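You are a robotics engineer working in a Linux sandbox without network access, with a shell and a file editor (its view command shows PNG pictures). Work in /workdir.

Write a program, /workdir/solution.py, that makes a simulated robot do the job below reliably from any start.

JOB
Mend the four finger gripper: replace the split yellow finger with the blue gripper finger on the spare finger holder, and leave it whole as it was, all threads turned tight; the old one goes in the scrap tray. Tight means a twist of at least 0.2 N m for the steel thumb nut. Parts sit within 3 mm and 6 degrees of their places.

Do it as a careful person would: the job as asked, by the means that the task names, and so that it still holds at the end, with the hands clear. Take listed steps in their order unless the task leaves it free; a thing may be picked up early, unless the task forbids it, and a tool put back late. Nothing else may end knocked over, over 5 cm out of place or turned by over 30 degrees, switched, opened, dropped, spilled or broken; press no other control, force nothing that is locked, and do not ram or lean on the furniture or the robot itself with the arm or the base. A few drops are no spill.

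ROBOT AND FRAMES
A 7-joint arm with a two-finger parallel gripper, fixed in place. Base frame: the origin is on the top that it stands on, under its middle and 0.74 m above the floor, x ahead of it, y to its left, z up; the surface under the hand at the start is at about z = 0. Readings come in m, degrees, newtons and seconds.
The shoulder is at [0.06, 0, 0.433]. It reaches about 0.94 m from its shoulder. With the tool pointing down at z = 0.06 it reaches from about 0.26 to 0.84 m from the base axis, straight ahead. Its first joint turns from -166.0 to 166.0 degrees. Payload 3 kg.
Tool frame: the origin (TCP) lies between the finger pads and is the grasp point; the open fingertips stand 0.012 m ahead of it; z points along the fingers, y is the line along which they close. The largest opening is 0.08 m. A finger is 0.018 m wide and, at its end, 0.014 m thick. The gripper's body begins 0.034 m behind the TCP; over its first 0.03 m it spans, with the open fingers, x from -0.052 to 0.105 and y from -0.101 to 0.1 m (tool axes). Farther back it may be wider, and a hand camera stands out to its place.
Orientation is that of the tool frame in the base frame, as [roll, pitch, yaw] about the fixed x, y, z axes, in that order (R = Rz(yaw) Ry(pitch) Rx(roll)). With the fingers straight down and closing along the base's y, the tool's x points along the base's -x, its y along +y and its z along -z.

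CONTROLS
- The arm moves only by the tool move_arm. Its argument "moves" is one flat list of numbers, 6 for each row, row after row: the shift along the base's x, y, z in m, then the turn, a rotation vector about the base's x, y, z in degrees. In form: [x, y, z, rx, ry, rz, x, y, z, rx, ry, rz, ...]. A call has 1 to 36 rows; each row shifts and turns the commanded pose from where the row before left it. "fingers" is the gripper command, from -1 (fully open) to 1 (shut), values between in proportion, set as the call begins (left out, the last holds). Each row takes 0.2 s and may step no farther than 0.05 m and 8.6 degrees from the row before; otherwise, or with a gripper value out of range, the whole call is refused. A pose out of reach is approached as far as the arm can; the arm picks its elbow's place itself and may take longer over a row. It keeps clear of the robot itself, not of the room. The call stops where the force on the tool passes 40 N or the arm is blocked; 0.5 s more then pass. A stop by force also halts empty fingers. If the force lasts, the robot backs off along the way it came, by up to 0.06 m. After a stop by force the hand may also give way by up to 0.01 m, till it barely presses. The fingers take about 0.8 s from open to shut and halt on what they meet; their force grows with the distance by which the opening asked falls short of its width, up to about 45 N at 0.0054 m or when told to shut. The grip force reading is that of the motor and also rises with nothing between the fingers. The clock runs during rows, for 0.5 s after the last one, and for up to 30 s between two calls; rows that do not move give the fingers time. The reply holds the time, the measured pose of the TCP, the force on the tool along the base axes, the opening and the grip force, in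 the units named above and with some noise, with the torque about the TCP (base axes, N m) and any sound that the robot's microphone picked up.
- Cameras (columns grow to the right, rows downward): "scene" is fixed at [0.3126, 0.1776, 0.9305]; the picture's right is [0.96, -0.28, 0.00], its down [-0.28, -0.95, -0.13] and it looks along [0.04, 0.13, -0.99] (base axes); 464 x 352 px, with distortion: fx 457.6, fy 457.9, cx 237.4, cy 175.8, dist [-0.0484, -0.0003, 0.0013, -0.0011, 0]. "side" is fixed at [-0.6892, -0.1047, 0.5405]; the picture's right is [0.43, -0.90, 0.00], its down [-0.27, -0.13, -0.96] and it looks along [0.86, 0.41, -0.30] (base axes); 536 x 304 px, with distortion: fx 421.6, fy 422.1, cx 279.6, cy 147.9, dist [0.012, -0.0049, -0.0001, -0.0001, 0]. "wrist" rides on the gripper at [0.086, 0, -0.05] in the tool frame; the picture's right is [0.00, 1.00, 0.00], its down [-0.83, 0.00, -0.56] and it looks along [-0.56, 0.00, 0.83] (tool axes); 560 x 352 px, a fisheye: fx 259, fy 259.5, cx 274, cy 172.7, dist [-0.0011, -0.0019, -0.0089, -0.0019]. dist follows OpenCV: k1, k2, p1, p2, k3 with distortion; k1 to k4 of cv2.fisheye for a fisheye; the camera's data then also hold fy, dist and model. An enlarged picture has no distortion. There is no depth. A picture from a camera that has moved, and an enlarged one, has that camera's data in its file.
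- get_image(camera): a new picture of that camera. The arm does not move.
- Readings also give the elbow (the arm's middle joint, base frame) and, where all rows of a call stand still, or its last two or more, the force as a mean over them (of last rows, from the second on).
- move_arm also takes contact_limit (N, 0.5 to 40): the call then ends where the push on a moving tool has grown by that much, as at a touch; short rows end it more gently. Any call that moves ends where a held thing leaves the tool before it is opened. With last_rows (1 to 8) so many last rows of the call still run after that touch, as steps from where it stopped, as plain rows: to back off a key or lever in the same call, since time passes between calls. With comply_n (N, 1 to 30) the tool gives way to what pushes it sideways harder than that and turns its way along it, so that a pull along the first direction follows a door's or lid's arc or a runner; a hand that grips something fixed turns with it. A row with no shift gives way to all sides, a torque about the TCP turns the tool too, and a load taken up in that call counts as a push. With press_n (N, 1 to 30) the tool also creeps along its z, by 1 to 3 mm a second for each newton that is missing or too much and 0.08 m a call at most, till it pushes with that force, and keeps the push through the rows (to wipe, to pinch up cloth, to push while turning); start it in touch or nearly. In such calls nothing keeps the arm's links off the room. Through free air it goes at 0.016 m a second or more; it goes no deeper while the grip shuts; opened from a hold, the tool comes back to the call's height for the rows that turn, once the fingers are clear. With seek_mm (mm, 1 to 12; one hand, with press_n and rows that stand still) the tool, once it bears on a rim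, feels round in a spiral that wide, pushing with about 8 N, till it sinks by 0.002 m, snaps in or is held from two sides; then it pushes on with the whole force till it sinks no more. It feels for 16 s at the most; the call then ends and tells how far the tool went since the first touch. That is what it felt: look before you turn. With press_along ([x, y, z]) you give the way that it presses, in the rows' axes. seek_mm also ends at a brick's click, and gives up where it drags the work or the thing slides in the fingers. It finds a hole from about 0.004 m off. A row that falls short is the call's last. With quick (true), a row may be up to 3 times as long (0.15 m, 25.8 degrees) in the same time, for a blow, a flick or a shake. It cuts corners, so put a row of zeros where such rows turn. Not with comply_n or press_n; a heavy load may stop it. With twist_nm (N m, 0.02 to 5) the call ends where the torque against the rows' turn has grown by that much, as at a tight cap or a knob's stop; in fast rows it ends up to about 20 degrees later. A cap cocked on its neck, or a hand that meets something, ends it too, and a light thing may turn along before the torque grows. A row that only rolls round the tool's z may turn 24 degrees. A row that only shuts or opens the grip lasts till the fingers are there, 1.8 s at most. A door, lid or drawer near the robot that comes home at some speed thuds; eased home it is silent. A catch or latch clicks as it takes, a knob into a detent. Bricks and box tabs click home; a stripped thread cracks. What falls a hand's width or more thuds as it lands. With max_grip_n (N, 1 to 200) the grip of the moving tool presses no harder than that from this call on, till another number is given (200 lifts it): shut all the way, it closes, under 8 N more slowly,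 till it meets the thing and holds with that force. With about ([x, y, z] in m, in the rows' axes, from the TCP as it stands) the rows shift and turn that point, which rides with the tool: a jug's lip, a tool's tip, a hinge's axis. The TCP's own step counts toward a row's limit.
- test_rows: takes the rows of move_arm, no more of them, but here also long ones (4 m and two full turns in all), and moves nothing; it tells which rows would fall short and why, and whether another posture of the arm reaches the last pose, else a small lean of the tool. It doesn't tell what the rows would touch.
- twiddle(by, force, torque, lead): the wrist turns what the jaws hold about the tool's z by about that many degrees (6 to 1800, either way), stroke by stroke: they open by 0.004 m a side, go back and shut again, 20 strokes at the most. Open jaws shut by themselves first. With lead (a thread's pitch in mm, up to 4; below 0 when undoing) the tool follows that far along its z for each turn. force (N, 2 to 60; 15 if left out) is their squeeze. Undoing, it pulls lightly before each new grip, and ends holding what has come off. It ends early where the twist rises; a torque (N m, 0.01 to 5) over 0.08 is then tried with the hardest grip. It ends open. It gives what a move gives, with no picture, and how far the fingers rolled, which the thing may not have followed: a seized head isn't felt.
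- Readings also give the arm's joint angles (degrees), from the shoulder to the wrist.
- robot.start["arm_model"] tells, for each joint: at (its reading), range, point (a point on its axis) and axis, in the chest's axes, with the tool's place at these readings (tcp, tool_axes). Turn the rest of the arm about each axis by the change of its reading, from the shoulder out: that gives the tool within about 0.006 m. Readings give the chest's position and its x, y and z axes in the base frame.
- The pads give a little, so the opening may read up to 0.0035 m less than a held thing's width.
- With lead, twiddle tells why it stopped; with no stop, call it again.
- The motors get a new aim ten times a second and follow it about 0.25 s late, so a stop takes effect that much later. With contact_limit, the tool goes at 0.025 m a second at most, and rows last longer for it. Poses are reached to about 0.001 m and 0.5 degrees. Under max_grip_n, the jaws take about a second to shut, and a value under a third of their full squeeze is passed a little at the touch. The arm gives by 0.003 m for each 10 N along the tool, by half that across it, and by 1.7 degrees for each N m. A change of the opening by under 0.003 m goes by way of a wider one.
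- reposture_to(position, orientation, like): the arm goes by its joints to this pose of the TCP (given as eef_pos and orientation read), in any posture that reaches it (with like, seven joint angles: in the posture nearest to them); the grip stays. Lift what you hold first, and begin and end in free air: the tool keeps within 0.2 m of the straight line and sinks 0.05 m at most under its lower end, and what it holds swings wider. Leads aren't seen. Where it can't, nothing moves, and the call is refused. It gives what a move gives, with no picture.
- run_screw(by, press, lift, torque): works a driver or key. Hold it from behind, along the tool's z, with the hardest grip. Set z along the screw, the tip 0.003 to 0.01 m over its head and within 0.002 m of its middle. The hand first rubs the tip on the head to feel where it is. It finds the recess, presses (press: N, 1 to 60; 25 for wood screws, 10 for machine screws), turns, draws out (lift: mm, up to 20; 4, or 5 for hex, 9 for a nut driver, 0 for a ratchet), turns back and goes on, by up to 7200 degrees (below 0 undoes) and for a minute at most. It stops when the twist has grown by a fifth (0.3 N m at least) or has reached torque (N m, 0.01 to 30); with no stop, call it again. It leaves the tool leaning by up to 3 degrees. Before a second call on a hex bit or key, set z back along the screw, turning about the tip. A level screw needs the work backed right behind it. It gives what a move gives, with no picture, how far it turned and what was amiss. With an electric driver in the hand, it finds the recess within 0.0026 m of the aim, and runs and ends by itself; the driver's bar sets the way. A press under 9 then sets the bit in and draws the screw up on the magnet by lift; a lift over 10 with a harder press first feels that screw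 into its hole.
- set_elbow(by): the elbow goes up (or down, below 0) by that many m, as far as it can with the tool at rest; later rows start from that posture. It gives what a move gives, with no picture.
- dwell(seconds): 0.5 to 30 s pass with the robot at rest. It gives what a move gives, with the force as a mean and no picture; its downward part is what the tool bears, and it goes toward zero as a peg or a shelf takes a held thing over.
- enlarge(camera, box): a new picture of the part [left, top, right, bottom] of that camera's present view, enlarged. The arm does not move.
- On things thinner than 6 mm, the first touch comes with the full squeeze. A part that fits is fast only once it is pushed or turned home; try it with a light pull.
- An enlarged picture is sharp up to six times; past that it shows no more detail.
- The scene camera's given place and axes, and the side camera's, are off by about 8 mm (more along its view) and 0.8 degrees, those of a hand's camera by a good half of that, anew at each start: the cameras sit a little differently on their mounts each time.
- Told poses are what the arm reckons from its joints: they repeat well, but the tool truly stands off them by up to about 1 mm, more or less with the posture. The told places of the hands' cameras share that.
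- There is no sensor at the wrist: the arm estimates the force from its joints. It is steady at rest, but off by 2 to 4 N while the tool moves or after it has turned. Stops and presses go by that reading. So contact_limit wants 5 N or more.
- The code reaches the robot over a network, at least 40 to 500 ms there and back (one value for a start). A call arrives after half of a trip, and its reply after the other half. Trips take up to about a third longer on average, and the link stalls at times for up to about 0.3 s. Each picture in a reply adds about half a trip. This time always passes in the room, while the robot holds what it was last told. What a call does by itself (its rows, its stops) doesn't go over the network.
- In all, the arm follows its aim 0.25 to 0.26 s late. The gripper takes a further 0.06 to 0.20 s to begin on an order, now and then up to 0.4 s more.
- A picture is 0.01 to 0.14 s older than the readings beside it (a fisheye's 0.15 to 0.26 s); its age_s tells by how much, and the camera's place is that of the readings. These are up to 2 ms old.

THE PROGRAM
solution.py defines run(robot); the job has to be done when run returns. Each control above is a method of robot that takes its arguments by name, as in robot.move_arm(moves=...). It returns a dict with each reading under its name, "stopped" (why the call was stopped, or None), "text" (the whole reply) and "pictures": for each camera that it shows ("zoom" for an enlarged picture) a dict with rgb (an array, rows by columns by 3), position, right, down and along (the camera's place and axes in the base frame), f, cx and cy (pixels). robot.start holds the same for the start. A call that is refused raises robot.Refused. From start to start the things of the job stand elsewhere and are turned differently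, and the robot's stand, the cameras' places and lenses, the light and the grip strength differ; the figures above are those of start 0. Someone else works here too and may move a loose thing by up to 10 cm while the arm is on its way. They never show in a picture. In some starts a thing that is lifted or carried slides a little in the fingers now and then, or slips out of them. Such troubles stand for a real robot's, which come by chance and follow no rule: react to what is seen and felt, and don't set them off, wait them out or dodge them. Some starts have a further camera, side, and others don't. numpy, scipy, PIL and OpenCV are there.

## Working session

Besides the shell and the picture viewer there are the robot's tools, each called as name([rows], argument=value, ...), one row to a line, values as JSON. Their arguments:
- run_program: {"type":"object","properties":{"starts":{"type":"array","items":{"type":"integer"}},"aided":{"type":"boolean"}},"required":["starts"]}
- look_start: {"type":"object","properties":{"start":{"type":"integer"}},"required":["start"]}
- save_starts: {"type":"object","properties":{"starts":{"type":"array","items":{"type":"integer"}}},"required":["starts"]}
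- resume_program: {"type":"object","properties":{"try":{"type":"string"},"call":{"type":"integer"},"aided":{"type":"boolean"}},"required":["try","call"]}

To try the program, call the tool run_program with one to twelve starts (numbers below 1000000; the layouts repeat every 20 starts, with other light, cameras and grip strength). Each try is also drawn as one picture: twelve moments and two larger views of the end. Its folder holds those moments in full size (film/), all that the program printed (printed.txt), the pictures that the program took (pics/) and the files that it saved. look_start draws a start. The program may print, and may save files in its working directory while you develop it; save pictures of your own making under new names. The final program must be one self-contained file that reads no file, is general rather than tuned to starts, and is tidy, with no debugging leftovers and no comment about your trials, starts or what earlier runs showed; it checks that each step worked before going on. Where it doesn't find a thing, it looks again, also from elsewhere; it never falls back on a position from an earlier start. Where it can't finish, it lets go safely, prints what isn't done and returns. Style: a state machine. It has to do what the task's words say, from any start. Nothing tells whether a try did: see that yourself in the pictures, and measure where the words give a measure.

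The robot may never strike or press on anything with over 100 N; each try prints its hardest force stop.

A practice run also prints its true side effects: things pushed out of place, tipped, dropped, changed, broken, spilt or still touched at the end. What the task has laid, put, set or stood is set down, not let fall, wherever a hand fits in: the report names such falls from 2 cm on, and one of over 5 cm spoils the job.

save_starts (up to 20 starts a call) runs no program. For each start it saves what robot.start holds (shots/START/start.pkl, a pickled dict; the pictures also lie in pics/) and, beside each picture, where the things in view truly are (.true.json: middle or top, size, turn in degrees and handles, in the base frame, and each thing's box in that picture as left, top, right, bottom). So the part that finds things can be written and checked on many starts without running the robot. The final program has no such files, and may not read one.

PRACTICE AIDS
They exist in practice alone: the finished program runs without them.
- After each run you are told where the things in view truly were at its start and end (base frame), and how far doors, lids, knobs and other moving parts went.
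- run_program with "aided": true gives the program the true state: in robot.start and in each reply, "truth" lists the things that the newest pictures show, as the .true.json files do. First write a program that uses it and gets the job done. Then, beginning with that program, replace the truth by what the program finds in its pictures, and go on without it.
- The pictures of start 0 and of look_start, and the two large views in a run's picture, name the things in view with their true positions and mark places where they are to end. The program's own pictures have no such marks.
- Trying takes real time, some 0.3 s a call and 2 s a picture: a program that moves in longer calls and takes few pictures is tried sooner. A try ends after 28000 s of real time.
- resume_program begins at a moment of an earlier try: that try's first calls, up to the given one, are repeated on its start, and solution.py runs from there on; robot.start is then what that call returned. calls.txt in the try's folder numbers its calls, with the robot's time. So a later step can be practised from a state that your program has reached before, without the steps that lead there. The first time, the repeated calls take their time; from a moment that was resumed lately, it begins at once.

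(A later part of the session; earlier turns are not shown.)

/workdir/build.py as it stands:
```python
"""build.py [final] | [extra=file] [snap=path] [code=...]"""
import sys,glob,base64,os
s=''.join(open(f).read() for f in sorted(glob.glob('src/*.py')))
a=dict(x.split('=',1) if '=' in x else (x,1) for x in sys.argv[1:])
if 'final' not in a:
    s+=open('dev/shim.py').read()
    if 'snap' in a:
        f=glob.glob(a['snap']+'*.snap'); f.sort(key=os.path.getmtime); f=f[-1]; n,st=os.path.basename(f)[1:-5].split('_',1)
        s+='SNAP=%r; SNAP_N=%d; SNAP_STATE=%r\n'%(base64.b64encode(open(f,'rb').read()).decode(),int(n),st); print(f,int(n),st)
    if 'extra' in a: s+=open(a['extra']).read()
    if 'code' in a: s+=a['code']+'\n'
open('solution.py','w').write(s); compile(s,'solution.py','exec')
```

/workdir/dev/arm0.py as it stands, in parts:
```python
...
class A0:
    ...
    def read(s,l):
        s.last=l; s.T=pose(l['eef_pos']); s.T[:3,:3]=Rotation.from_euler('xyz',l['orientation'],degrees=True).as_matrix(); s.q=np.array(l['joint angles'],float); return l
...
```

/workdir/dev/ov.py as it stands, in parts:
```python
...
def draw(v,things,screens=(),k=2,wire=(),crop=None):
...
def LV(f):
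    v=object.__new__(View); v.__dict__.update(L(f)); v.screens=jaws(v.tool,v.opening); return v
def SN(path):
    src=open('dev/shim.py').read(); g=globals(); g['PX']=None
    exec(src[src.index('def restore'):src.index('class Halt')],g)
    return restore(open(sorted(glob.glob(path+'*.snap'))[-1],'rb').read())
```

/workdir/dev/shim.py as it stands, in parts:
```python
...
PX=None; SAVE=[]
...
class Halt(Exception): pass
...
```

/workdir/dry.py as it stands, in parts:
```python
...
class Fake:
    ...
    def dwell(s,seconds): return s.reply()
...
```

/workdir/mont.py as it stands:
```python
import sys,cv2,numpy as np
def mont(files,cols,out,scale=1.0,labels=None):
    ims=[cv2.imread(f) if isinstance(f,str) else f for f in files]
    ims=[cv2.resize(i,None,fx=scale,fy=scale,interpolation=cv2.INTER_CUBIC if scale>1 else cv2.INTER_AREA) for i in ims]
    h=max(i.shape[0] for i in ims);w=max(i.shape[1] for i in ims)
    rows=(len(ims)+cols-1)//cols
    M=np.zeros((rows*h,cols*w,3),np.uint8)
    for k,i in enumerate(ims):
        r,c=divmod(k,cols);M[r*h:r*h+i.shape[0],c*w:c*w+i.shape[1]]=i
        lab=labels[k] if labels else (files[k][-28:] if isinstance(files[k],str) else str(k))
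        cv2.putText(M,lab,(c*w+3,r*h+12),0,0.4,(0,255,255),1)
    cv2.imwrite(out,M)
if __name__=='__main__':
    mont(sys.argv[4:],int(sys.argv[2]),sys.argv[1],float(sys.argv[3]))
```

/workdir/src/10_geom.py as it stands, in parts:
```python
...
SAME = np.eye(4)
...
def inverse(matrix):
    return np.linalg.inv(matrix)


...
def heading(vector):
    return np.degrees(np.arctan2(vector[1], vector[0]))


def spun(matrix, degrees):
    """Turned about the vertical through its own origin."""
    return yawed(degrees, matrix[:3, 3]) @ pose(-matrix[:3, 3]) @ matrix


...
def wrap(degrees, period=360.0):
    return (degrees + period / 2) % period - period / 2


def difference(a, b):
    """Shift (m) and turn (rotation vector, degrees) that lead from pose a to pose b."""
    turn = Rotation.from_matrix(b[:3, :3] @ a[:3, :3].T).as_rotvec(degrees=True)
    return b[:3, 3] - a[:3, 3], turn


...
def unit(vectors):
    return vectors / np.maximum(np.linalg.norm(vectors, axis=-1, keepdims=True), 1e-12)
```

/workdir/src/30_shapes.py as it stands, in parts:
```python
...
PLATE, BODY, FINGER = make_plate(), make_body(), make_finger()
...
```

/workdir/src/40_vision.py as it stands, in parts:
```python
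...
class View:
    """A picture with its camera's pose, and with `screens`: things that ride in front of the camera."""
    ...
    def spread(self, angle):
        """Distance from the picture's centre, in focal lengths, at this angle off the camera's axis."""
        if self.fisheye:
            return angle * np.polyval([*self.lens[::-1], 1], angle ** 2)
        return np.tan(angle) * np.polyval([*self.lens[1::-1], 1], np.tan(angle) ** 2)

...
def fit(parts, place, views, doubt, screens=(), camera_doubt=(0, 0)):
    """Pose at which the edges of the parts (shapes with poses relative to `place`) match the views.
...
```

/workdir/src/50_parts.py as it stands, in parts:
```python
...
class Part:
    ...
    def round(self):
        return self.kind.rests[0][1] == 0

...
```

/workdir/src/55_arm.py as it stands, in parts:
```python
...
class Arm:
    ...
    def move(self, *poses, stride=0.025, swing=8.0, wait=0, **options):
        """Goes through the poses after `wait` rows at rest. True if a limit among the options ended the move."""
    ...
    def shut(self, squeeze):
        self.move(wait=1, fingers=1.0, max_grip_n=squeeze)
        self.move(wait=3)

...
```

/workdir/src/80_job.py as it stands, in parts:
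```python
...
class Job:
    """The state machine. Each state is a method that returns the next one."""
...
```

resume_program(try="023_start2", call=39)

```text
start 2: the program ran to its end; ended at 281 s after 106 calls; force stops 0; side effects: none; picture: runs/030_start2/film.png
truly, at the start (base frame, m): blue gripper finger middle [0.403, 0.318, 0.115], turned 135.0 degrees; blue gripper finger middle [0.193, 0.271, 0.049], turned -39.0 degrees; blue gripper finger middle [0.438, 0.283, 0.115], turned -45.0 degrees; blue gripper finger middle [0.41, 0.255, 0.115], turned -45.0 degrees; retainer plate middle [0.407, 0.286, 0.076], turned -135.0 degrees; red spacer middle [0.455, 0.334, 0.085], turned -135.0 degrees; red spacer middle [0.359, 0.238, 0.085], turned -135.0 degrees; steel thumb nut middle [0.455, 0.334, 0.097], turned -135.0 degrees; steel thumb nut middle [0.359, 0.238, 0.097], turned -135.0 degrees; split yellow finger middle [0.375, 0.29, 0.115], turned 135.0 degrees; mend scrap top [0.626, 0.477, 0.004], turned -135.0 degrees; spare finger holder middle [0.166, 0.187, 0.007], turned -135.0 degrees
truly, at the end (base frame, m): blue gripper finger middle [0.403, 0.318, 0.115], turned 135.0 degrees; blue gripper finger middle [0.193, 0.271, 0.049], turned -39.0 degrees; blue gripper finger middle [0.438, 0.283, 0.115], turned -45.0 degrees; blue gripper finger middle [0.41, 0.255, 0.115], turned -45.0 degrees; retainer plate middle [0.407, 0.286, 0.076], turned -135.0 degrees; red spacer middle [0.455, 0.334, 0.085], turned -135.0 degrees; steel thumb nut middle [0.455, 0.334, 0.097], turned -153.0 degrees; steel thumb nut middle [0.359, 0.238, 0.097], turned -135.0 degrees; split yellow finger middle [0.375, 0.29, 0.115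], turned 135.0 degrees; mend scrap top [0.626, 0.477, 0.004], turned -135.0 degrees; gripper leaflet middle [0.566, 0.142, 0.133], turned -143.0 degrees; scrap tray middle [0.626, 0.477, 0.015], turned -135.0 degrees; spare finger holder middle [0.166, 0.187, 0.007], turned -135.0 degrees; stock carton middle [0.831, 0.286, 0.035], turned -138.0 degrees; stock carton middle [0.875, 0.33, 0.025], turned -133.0 degrees
 -0.01 [0.05, 0.03] op 0.035 [ 0.2  0.2 -0.5]
shut yaw -25.2 aim -25.0 Tz 0.08 [0.04, 0.18] op 0.0251 [ 0.2 -0.2 -0.6]
ccw yaw -23.3 aim -23.0 Tz 0.12 [0.2, 0.24] op 0.0251 [ 0.2 -0.2 -0.6]
ccw yaw -21.5 aim -21.0 Tz -0.05 [-0.04, -0.02] op 0.0251 [ 0.2 -0.2 -0.6]
ccw yaw -19.5 aim -19.0 Tz -0.06 [-0.03, -0.07] op 0.0251 [ 0.2 -0.2 -0.6]
ccw yaw -16.6 aim -16.0 Tz 0.25 [0.18, 0.18] op 0.0251 [ 0.2 -0.2 -0.6]
ccw yaw -12.2 aim -12.0 Tz -0.04 [-0.04, 0.0] op 0.0251 [ 0.2 -0.2 -0.6]
ccw yaw -6.4 aim -6.0 Tz 0.0 [0.02, 0.01] op 0.0251 [ 0.2 -0.2 -0.5]
ccw yaw -0.1 aim 0.0 Tz 0.08 [0.05, 0.07] op 0.0251 [ 0.2 -0.2 -0.5]
ccw yaw 9.9 aim 10.0 Tz 0.1 [0.09, 0.12] op 0.0251 [ 0.2 -0.1 -0.5]
ccw yaw 24.6 aim 25.0 Tz 0.29 [0.23, 0.24] op 0.0251 [ 0.1 -0.1 -0.4]
cw yaw 15.2 aim 15.0 Tz 0.23 [0.25, 0.24] op 0.0251 [ 0.2 -0.1 -0.4]
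cw yaw 0.2 aim 0.0 Tz 0.2 [0.15, 0.15] op 0.0251 [ 0.2 -0.2 -0.5]
cw yaw -5.8 aim -6.0 Tz 0.27 [0.24, 0.25] op 0.0251 [ 0.2 -0.2 -0.5]
cw yaw -11.9 aim -12.0 Tz 0.08 [0.2, 0.22] op 0.0251 [ 0.2 -0.2 -0.5]
cw yaw -15.7 aim -16.0 Tz 0.31 [0.27, 0.23] op 0.0251 [ 0.2 -0.2 -0.5]
cw yaw -18.9 aim -19.0 Tz 0.21 [0.22, 0.23] op 0.0251 [ 0.2 -0.2 -0.6]
cw yaw -22.1 aim -22.0 Tz 0.31 [0.23, 0.23] op 0.0251 [ 0.2 -0.2 -0.6]
cw yaw -23.9 aim -24.0 Tz 0.27 [0.13, 0.1] op 0.0251 [ 0.3 -0.2 -0.6]
cw yaw -26.0 aim -26.0 Tz 0.23 [0.18, 0.24] op 0.0251 [ 0.3 -0.2 -0.6]
cw yaw -28.0 aim -28.0 Tz 0.17 [0.13, 0.12] op 0.0251 [ 0.3 -0.2 -0.6]
cw yaw -30.0 aim -30.0 Tz 0.14 [0.11, 0.05] op 0.0251 [ 0.3 -0.2 -0.6]
cw yaw -32.0 aim -32.0 Tz -0.14 [-0.18, -0.13] op 0.0251 [ 0.3 -0.2 -0.6]
open yaw -32.1 aim -32.0 Tz -0.04 [0.0, 0.0] op 0.035 [ 0.3 -0.2 -0.7]
undone yaw 20.0 aim 20.0 Tz 0.2 [0.25, 0.24] op 0.0248 [ 0.2  0.  -0.1]
twist stop False yaw -31.9 aim -32.0 Tz -0.12 [-0.32, -0.2] op 0.0248 [ 0.3 -0.5 -0.3]
open yaw -32.2 aim -32.0 Tz -0.17 [-0.2, -0.19] op 0.0347 [ 0.2 -0.5 -0.3]
undone yaw 19.7 aim 20.0 Tz -0.02 [0.05, 0.04] op 0.0251 [ 0.3 -0.2 -0.1]
twist stop False yaw -31.8 aim -32.0 Tz -0.05 [-0.03, -0.11] op 0.0248 [-0.1 -0.5 -0.3]
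open yaw -31.9 aim -32.0 Tz -0.12 [-0.04, -0.12] op 0.0347 [-0.1 -0.5 -0.3]
quick 12.5 1.3999999999999773 [-0.1 -0.4 -0.3] [-0.1  0.2  0.1]
quick 12.5 2.0 [ 0.3 -0.1 -0.3] [-0.2 -0.  -0.4]
quick 20 2.0 [-0.2 -0.2 -0.5] [ 0.  -0.1  0.4]
quick 20 1.8000000000000114 [-0.5  1.  -0.1] [-0.   0.2 -0.2]
quick 25 1.900000000000034 [-0.7  0.3 -0.5] [-0.1  0.1  0.7]
quick 25 1.6999999999999886 [-0.5 -0.1 -0.3] [-0.2 -0.2 -0.4]
halted
```

```bash
cd /workdir && cat > dev/x3.py <<'E'

def PATCH(job):
    a=job.arm
    def loosen():
        mid=a.aim; nut=job.part
        def tru():
            r=PX.get_image(camera='wrist'); return [(t['centre'][2],t['yaw']) for t in r['truth'] if 'nut' in t['name'] and np.linalg.norm(np.array(t['centre'])-mid[:3,3])<0.03]
        def rd(tag,t=True):
            T=[PX.dwell(seconds=0.5)['ft_torque'][2] for _ in range(2)]; print(tag,'yaw %.1f'%wrap(heading(a.tool[:3,0])-heading(mid[:3,0])),'aim %.1f'%wrap(heading(a.aim[:3,0])-heading(mid[:3,0])),'Tz',a.torque[2],T,'op',a.opening,'Fz',a.force[2],tru() if t else '')
        for i in range(5):
            a.move(spun(mid,30),wait=1,fingers=0.135); rd('open'); a.shut(30); rd('shut')
            s=a.move(spun(mid,-30),swing=4,twist_nm=0.4); rd('stroke %s'%s)
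            if s: print(PX.last['text'][-400:])
            if s and i: break
        for k in range(4): a.move(spun(a.aim,-2)); rd('more')
        a.spread(0.0346); rd('open')
        raise Halt()
    Job.loosen=lambda self: loosen()
E
python3 build.py snap=runs/023_start2/s0039_choose extra=dev/x3.py
```

```text
runs/023_start2/s0039_choose.snap 39 choose
```

resume_program(try="023_start2", call=39, aided=true)

```text
start 2: the program ran to its end; ended at 183 s after 53 calls; force stops 0; side effects: none; picture: runs/031_start2/film.png
truly, at the start (base frame, m): blue gripper finger middle [0.403, 0.318, 0.115], turned 135.0 degrees; blue gripper finger middle [0.193, 0.271, 0.049], turned -39.0 degrees; blue gripper finger middle [0.438, 0.283, 0.115], turned -45.0 degrees; blue gripper finger middle [0.41, 0.255, 0.115], turned -45.0 degrees; retainer plate middle [0.407, 0.286, 0.076], turned -135.0 degrees; red spacer middle [0.455, 0.334, 0.085], turned -135.0 degrees; red spacer middle [0.359, 0.238, 0.085], turned -135.0 degrees; steel thumb nut middle [0.455, 0.334, 0.097], turned -135.0 degrees; steel thumb nut middle [0.359, 0.238, 0.097], turned -135.0 degrees; split yellow finger middle [0.375, 0.29, 0.115], turned 135.0 degrees; mend scrap top [0.626, 0.477, 0.004], turned -135.0 degrees; spare finger holder middle [0.166, 0.187, 0.007], turned -135.0 degrees
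truly, at the end (base frame, m): blue gripper finger middle [0.403, 0.318, 0.115], turned 135.0 degrees; blue gripper finger middle [0.193, 0.271, 0.049], turned -39.0 degrees; blue gripper finger middle [0.438, 0.283, 0.115], turned -45.0 degrees; blue gripper finger middle [0.41, 0.255, 0.115], turned -45.0 degrees; retainer plate middle [0.407, 0.286, 0.076], turned -135.0 degrees; red spacer middle [0.455, 0.335, 0.085], turned -135.0 degrees; red spacer middle [0.358, 0.238, 0.085], turned -135.0 degrees; steel thumb nut middle [0.455, 0.334, 0.097], turned 164.0 degrees; steel thumb nut middle [0.359, 0.238, 0.097], turned -135.0 degrees; split yellow finger middle [0.375, 0.29, 0.115], turned 135.0 degrees; mend scrap top [0.626, 0.477, 0.004], turned -135.0 degrees; gripper leaflet middle [0.566, 0.142, 0.133], turned -143.0 degrees; scrap tray middle [0.626, 0.477, 0.015], turned -135.0 degrees; spare finger holder middle [0.166, 0.187, 0.007], turned -135.0 degrees; stock carton middle [0.831, 0.286, 0.035], turned -138.0 degrees; stock carton middle [0.875, 0.33, 0.025], turned -133.0 degrees
[39 t0 cpu1] reach far thumb nut 
   fit confirm [44] q 0.98 [-0.1  0.2  1.8] [ 0. -0. -0.]
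open yaw 30.0 aim 30.0 Tz 0.06 [0.11, 0.06] op 0.035 Fz -0.6 [(0.097, -135.0)]
shut yaw 29.7 aim 30.0 Tz 0.06 [0.16, 0.2] op 0.0251 Fz -0.4 [(0.097, -135.0)]
stroke False yaw -29.7 aim -30.0 Tz -0.08 [-0.11, -0.08] op 0.0248 Fz -0.9 [(0.097, -180.0)]
open yaw 30.1 aim 30.0 Tz -0.08 [-0.08, -0.2] op 0.0347 Fz 0.3 [(0.097, -180.0)]
shut yaw 29.8 aim 30.0 Tz -0.17 [-0.09, -0.03] op 0.0248 Fz -0.2 [(0.097, -180.0)]
stroke True yaw 14.7 aim 14.7 Tz -0.22 [0.09, 0.05] op 0.0248 Fz 2.2 [(0.097, 166.0)]
: 155.9
eef_pos: [0.4544, 0.3338, 0.1085]
orientation: [-179.8, -13.7, -120.0]
wrist_force: [-2.5, -3.5, 2.1]
mean force: [-1.84, -3.47, 1.97]
ft_torque: [-0.06, -0.24, 0.05]
opening: 0.0248
grasp_force: 24.7
joint angles: [43.5, 34.4, -2.2, 121.7, -5.4, 37.0, -13.9]
elbow: [0.2412, 0.167, 0.6471]
chest position: [0.0002, 0.0, 0.4329]
chest axes: [[1.0, 0.0, 0.0], [0.0, 1.0, 0.0], [0.0, 0.0, 1.0]]
more yaw 13.6 aim 12.7 Tz 0.24 [-0.08, 0.04] op 0.0248 Fz 1.5 [(0.097, 165.0)]
more yaw 11.5 aim 10.7 Tz 0.4 [0.3, 0.01] op 0.0248 Fz 0.3 [(0.097, 165.0)]
more yaw 9.7 aim 8.7 Tz 0.22 [0.23, 0.16] op 0.0248 Fz 0.4 [(0.097, 164.0)]
more yaw 7.6 aim 6.7 Tz 0.17 [0.18, 0.07] op 0.0248 Fz 0.2 [(0.097, 164.0)]
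open yaw 6.8 aim 6.7 Tz 0.01 [0.04, 0.03] op 0.035 Fz -0.2 [(0.097, 164.0)]
halted
```

```bash
cd /workdir && cat > t30.py <<'E'
exec(open('dev/ov.py').read())
j=SN('runs/026_start2/s0159_choose'); B=j.eyes.base; P={p.name:p for p in j.parts}
ims=[]
for f,name in (('031_start2/v0044','far thumb nut'),('026_start2/v0167','near thumb nut'),('026_start2/v0315','near spacer'),('026_start2/v0338','far spacer')):
    v=LV('runs/%s.pkl'%f); p=P[name]; scr=[(q.shape,q.seat) for q in j.parts if q.shape is FINGER]
    pl,q=fit([(p.shape,SAME)],p.seat,[v],(0.003,0.003,0.004,0,0,0),scr); d=pl[:3,3]-p.seat[:3,3]; ray=unit(p.seat[:3,3]-v.eye)
    print(name,'%.2f'%q,d*1000,'along ray %.2f'%(d@ray*1000),'across',(d-ray*(d@ray))*1000,'dist',np.linalg.norm(p.seat[:3,3]-v.eye))
    pl2,q=fit([(p.shape,SAME)],p.seat,[v],(0.003,0.003,0,0,0,0),scr); print('   z fixed %.2f'%q,(pl2[:3,3]-p.seat[:3,3])*1000)
    ims.append(draw(v,[(p.shape,pl2)],scr,k=2,crop=760))
cv2.imwrite('v/a.png',np.vstack([np.hstack(ims[:2]),np.hstack(ims[2:])]))
E
python3 t30.py
```

```text
far thumb nut 0.98 [-0.1638  0.1573  1.8497] along ray -1.65 across [0.3713 0.6848 0.3814] dist 0.1535829623898706
   z fixed 0.89 [0.5341 0.8377 0.    ]
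near thumb nut 0.92 [-0.0278  0.444   1.7809] along ray -1.72 across [-0.5898 -0.1087  0.2569] dist 0.15337202930006713
   z fixed 0.91 [-0.6444 -0.1815  0.    ]
near spacer 0.92 [-0.1287  0.775   1.9237] along ray -1.93 across [-0.7184  0.1969  0.1775] dist 0.1545070297718139
   z fixed 0.82 [-0.6424  0.271   0.    ]
far spacer 0.87 [-0.4212  0.0365  2.1778] along ray -2.09 across [0.2082 0.6664 0.292 ] dist 0.15414803986645373
   z fixed 0.82 [0.1696 0.7051 0.    ]
```

View /workdir/v/a.png

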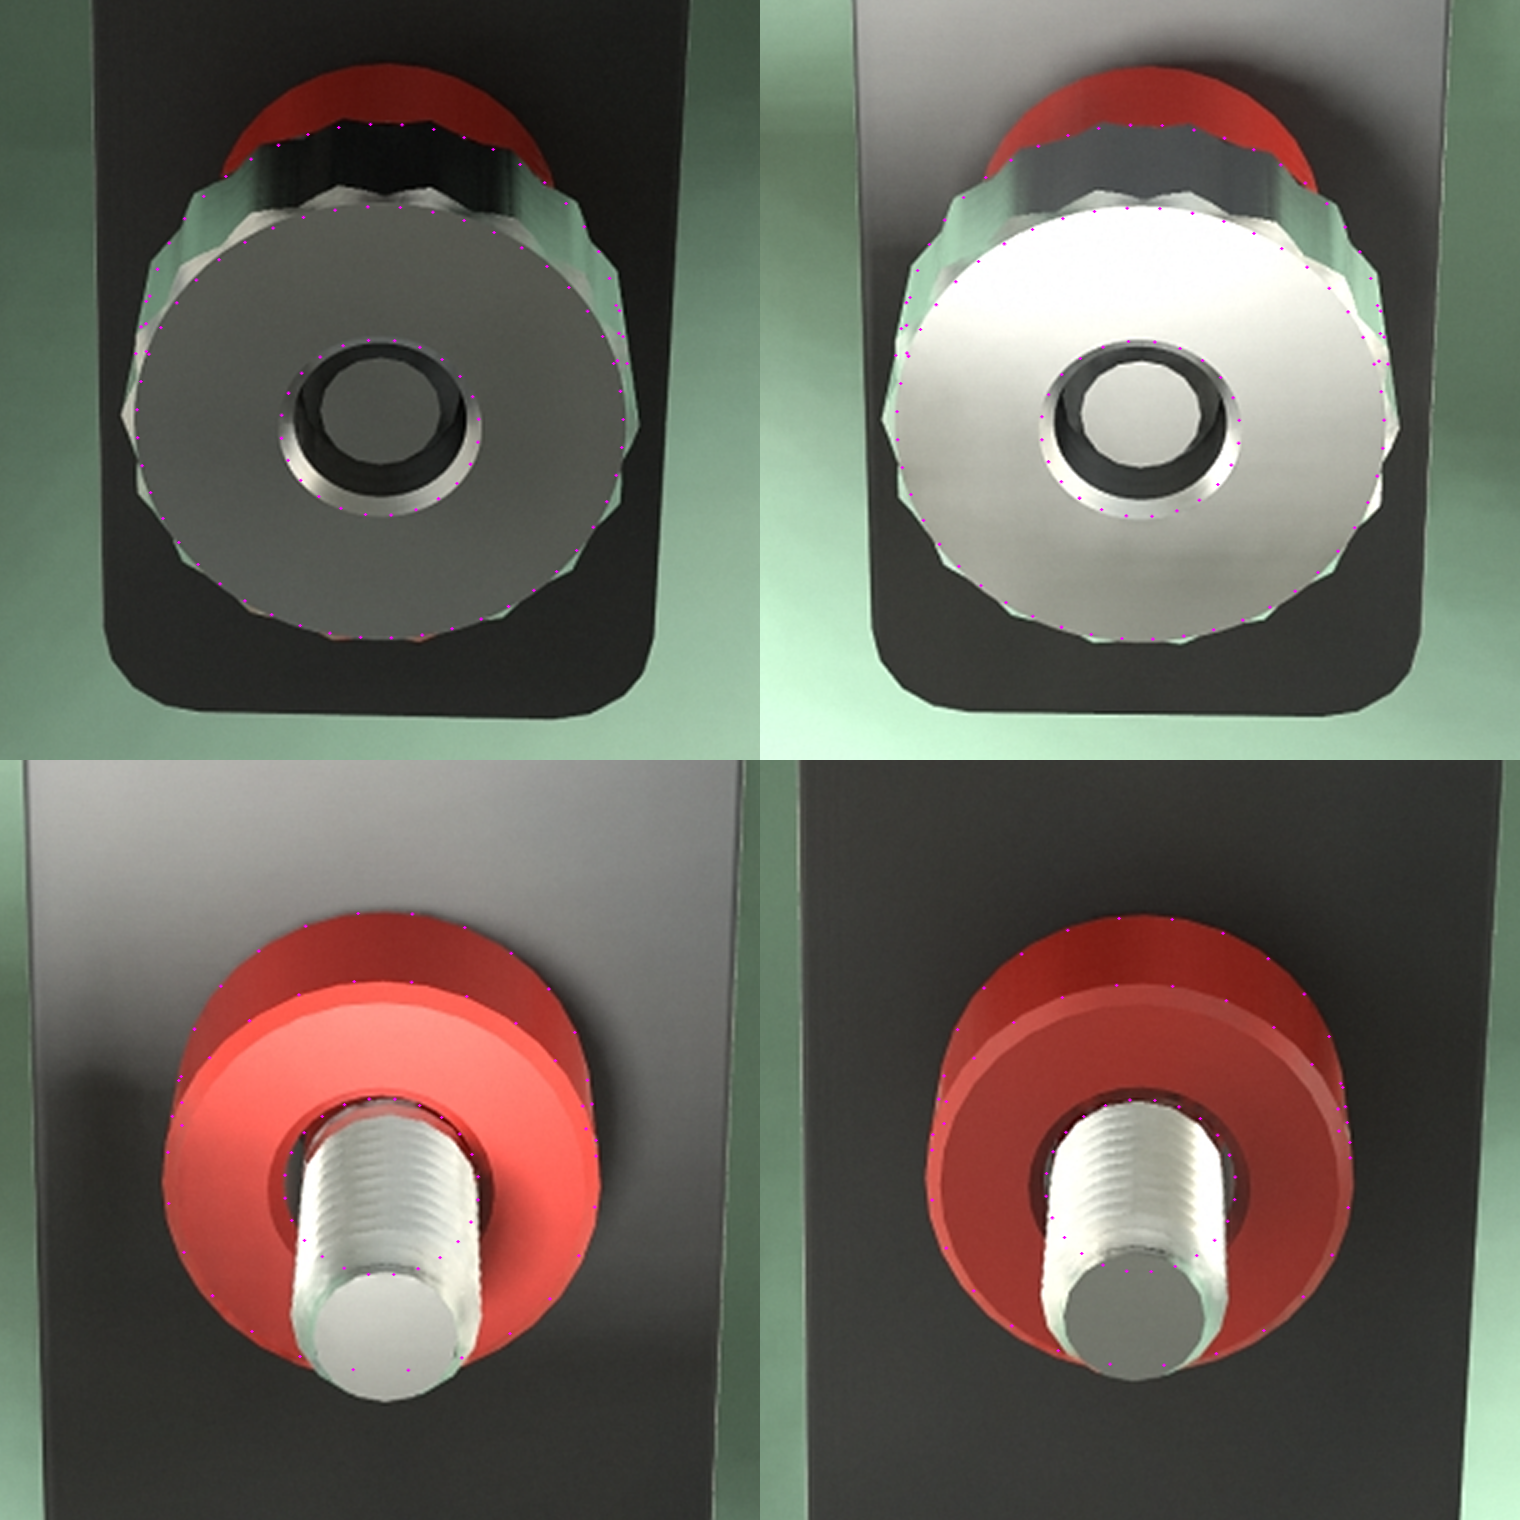

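```bash
cd /workdir && ls runs/023_start2/v* runs/022_start0/v* runs/021_start1/v* runs/019_start3/v* | tr '\n' ' '; cat > t31.py <<'E'
exec(open('dev/ov.py').read())
j=SN('runs/026_start2/s0159_choose'); B=j.eyes.base; P={p.name:p for p in j.parts}
group=[(BODY,SAME)]+[(p.shape,inverse(B)@p.seat) for p in j.parts if 'spare' not in p.name]
def mk(g):
    def blurred(self,sigma):
        key=round(2*np.log2(max(sigma,0.7)))
        if key not in self.blurs: self.blurs[key]=cv2.GaussianBlur((self.rgb.astype(np.float32)+10)**g/(2*g*100**(g-0.5)),(0,0),2**(key/2))
        return self.blurs[key]
    return blurred
for g in (0.5,1,1.5,2.2):
    View.blurred=mk(g)
    vs=[LV('runs/023_start2/v%04d.pkl'%n) for n in (18,21,24,27)]
    for v in vs: v.frame=v.tool@j.arm.mount; v.blurs={}
    b=B
    for _ in range(2): b,q=fit(group,b,vs,(0.002,0.002,0.001,0,0,1),camera_doubt=(0.003,0.4))
    M=inverse(vs[0].tool)@vs[0].frame; D=inverse(j.arm.mount)@M
    print('gamma',g,'%.2f'%q,'base',(b-B)[:3,3]*1000,'cam',D[:3,3]*1000,difference(SAME,D)[1])
    for f,name in (('031_start2/v0044','far thumb nut'),('026_start2/v0167','near thumb nut'),('026_start2/v0315','near spacer'),('026_start2/v0338','far spacer')):
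        v=LV('runs/%s.pkl'%f); v.frame=v.tool@M; v.blurs={}; p=P[name]; scr=[(q.shape,q.seat) for q in j.parts if q.shape is FINGER]; seat=b@inverse(B)@p.seat
        pl,q=fit([(p.shape,SAME)],seat,[v],(0.003,0.003,0.004,0,0,0),scr); print('    ',name,'%.2f'%q,(pl[:3,3]-seat[:3,3])*1000)
E
python3 t31.py
```

```text
runs/019_start3/v0003.pkl runs/021_start1/v0003.pkl runs/021_start1/v0006.pkl runs/021_start1/v0009.pkl runs/021_start1/v0012.pkl runs/021_start1/v0015.pkl runs/021_start1/v0018.pkl runs/021_start1/v0021.pkl runs/021_start1/v0024.pkl runs/021_start1/v0027.pkl runs/021_start1/v0030.pkl runs/021_start1/v0033.pkl runs/021_start1/v0036.pkl runs/021_start1/v0039.pkl runs/023_start2/v0003.pkl runs/023_start2/v0006.pkl runs/023_start2/v0009.pkl runs/023_start2/v0012.pkl runs/023_start2/v0015.pkl runs/023_start2/v0018.pkl runs/023_start2/v0021.pkl runs/023_start2/v0024.pkl runs/023_start2/v0027.pkl runs/023_start2/v0030.pkl runs/023_start2/v0033.pkl runs/023_start2/v0036.pkl runs/023_start2/v0039.pkl runs/023_start2/v0043.pkl runs/023_start2/v0044.pkl runs/023_start2/v0047.pkl runs/023_start2/v0050.pkl runs/023_start2/v0053.pkl runs/023_start2/v0059.pkl runs/023_start2/v0062.pkl runs/023_start2/v0068.pkl runs/023_start2/v0071.pkl runs/023_start2/v0075.pkl runs/023_start2/v0076.pkl runs/023_start2/v0079.pkl runs/023_start2/v0082.pkl runs/023_start2/v0085.pkl runs/023_start2/v0088.pkl runs/023_start2/v0092.pkl runs/023_start2/v0098.pkl runs/023_start2/v0101.pkl runs/023_start2/v0107.pkl runs/023_start2/v0111.pkl runs/023_start2/v0115.pkl runs/023_start2/v0116.pkl runs/023_start2/v0119.pkl runs/023_start2/v0122.pkl runs/023_start2/v0125.pkl runs/023_start2/v0128.pkl runs/023_start2/v0131.pkl runs/023_start2/v0134.pkl runs/023_start2/v0138.pkl runs/023_start2/v0141.pkl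 runs/023_start2/v0144.pkl runs/023_start2/v0148.pkl runs/023_start2/v0149.pkl runs/023_start2/v0152.pkl runs/023_start2/v0155.pkl runs/023_start2/v0158.pkl runs/023_start2/v0164.pkl runs/023_start2/v0167.pkl runs/023_start2/v0171.pkl runs/023_start2/v0174.pkl runs/023_start2/v0177.pkl runs/023_start2/v0180.pkl runs/023_start2/v0184.pkl runs/023_start2/v0185.pkl runs/023_start2/v0188.pkl runs/023_start2/v0191.pkl runs/023_start2/v0194.pkl runs/023_start2/v0197.pkl runs/023_start2/v0200.pkl runs/023_start2/v0203.pkl runs/023_start2/v0206.pkl runs/023_start2/v0209.pkl runs/023_start2/v0212.pkl runs/023_start2/v0216.pkl runs/023_start2/v0217.pkl runs/023_start2/v0220.pkl runs/023_start2/v0223.pkl runs/023_start2/v0226.pkl runs/023_start2/v0230.pkl runs/023_start2/v0233.pkl runs/023_start2/v0236.pkl runs/023_start2/v0239.pkl runs/023_start2/v0243.pkl runs/023_start2/v0246.pkl runs/023_start2/v0249.pkl runs/023_start2/v0252.pkl runs/023_start2/v0255.pkl runs/023_start2/v0258.pkl runs/023_start2/v0261.pkl runs/023_start2/v0264.pkl runs/023_start2/v0267.pkl runs/023_start2/v0271.pkl runs/023_start2/v0272.pkl runs/023_start2/v0275.pkl runs/023_start2/v0278.pkl runs/023_start2/v0281.pkl runs/023_start2/v0285.pkl runs/023_start2/v0288.pkl runs/023_start2/v0292.pkl runs/023_start2/v0295.pkl runs/023_start2/v0301.pkl runs/023_start2/v0304.pkl runs/023_start2/v0308.pkl runs/023_start2/v0311.pkl runs/023_start2/v0314.pkl runs/023_start2/v0317.pkl runs/023_start2/v0320.pkl runs/023_start2/v0325.pkl runs/023_start2/v0326.pkl runs/023_start2/v0329.pkl runs/023_start2/v0332.pkl runs/023_start2/v0335.pkl runs/023_start2/v0341.pkl runs/023_start2/v0344.pkl runs/023_start2/v0350.pkl runs/023_start2/v0353.pkl runs/023_start2/v0356.pkl runs/023_start2/v0359.pkl runs/023_start2/v0362.pkl runs/023_start2/v0365.pkl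 runs/023_start2/v0368.pkl runs/023_start2/v0371.pkl runs/023_start2/v0374.pkl runs/023_start2/v0377.pkl runs/023_start2/v0380.pkl runs/023_start2/v0383.pkl runs/023_start2/v0386.pkl runs/023_start2/v0390.pkl runs/023_start2/v0391.pkl runs/023_start2/v0394.pkl runs/023_start2/v0397.pkl runs/023_start2/v0400.pkl runs/023_start2/v0403.pkl runs/023_start2/v0406.pkl runs/023_start2/v0409.pkl runs/023_start2/v0413.pkl runs/023_start2/v0416.pkl runs/023_start2/v0419.pkl runs/023_start2/v0423.pkl runs/023_start2/v0424.pkl runs/023_start2/v0427.pkl runs/023_start2/v0430.pkl runs/023_start2/v0433.pkl runs/023_start2/v0436.pkl runs/023_start2/v0439.pkl runs/023_start2/v0442.pkl runs/023_start2/v0445.pkl runs/023_start2/v0448.pkl runs/023_start2/v0451.pkl runs/023_start2/v0455.pkl runs/023_start2/v0456.pkl runs/023_start2/v0459.pkl runs/023_start2/v0462.pkl runs/023_start2/v0465.pkl runs/023_start2/v0468.pkl runs/023_start2/v0471.pkl runs/023_start2/v0474.pkl runs/023_start2/v0477.pkl runs/023_start2/v0480.pkl runs/023_start2/v0483.pkl runs/023_start2/v0487.pkl runs/023_start2/v0488.pkl runs/023_start2/v0491.pkl runs/023_start2/v0494.pkl runs/023_start2/v0497.pkl runs/023_start2/v0501.pkl runs/023_start2/v0505.pkl runs/023_start2/v0508.pkl runs/023_start2/v0511.pkl runs/023_start2/v0514.pkl runs/023_start2/v0518.pkl runs/023_start2/v0522.pkl runs/023_start2/v0523.pkl runs/023_start2/v0526.pkl runs/023_start2/v0529.pkl runs/023_start2/v0532.pkl runs/023_start2/v0538.pkl runs/023_start2/v0541.pkl runs/023_start2/v0547.pkl runs/023_start2/v0550.pkl runs/023_start2/v0553.pkl runs/023_start2/v0556.pkl gamma 0.5 0.90 base [-0.0216 -0.0013 -0.1617] cam [-0.1051  0.1336  0.0322] [ 0.0462  0.0279 -0.0736]
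     far thumb nut 0.97 [-0.035   0.1138  1.9496]
     near thumb nut 0.91 [-0.1158  0.4883  1.8799]
     near spacer 0.92 [-0.202   0.8293  2.0454]
     far spacer 0.87 [-0.3076 -0.0152  2.3003]
gamma 1 0.90 base [ 0.0045 -0.0045 -0.1622] cam [-0.0763  0.0931  0.131 ] [ 0.0266  0.0173 -0.0684]
     far thumb nut 0.97 [-0.0387  0.1399  1.8787]
     near thumb nut 0.95 [-0.1964  0.4445  1.7369]
     near spacer 0.92 [-0.2819  0.7899  1.8894]
     far spacer 0.89 [-0.264   0.0673  2.0924]
gamma 1.5 0.89 base [-0.0058 -0.0126 -0.1505] cam [-0.0157 -0.0078  0.1738] [ 0.0009 -0.0018 -0.0717]
     far thumb nut 0.97 [-0.0415  0.1617  1.7446]
     near thumb nut 0.97 [-0.2024  0.4204  1.5552]
     near spacer 0.91 [-0.2697  0.779   1.7816]
     far spacer 0.89 [-0.2342  0.1243  1.8894]
gamma 2.2 0.87 base [-0.0054 -0.0051 -0.1464] cam [ 0.0352 -0.019   0.2652] [-0.0059 -0.0156 -0.0574]
     far thumb nut 0.95 [-0.0418  0.1933  1.6578]
     near thumb nut 0.98 [-0.2744  0.2891  1.2397]
     near spacer 0.95 [-0.3159  0.6986  1.5835]
     far spacer 0.89 [-0.1718  0.2193  1.6231]ls: cannot access 'runs/022_start0/v*': No such file or directory
```

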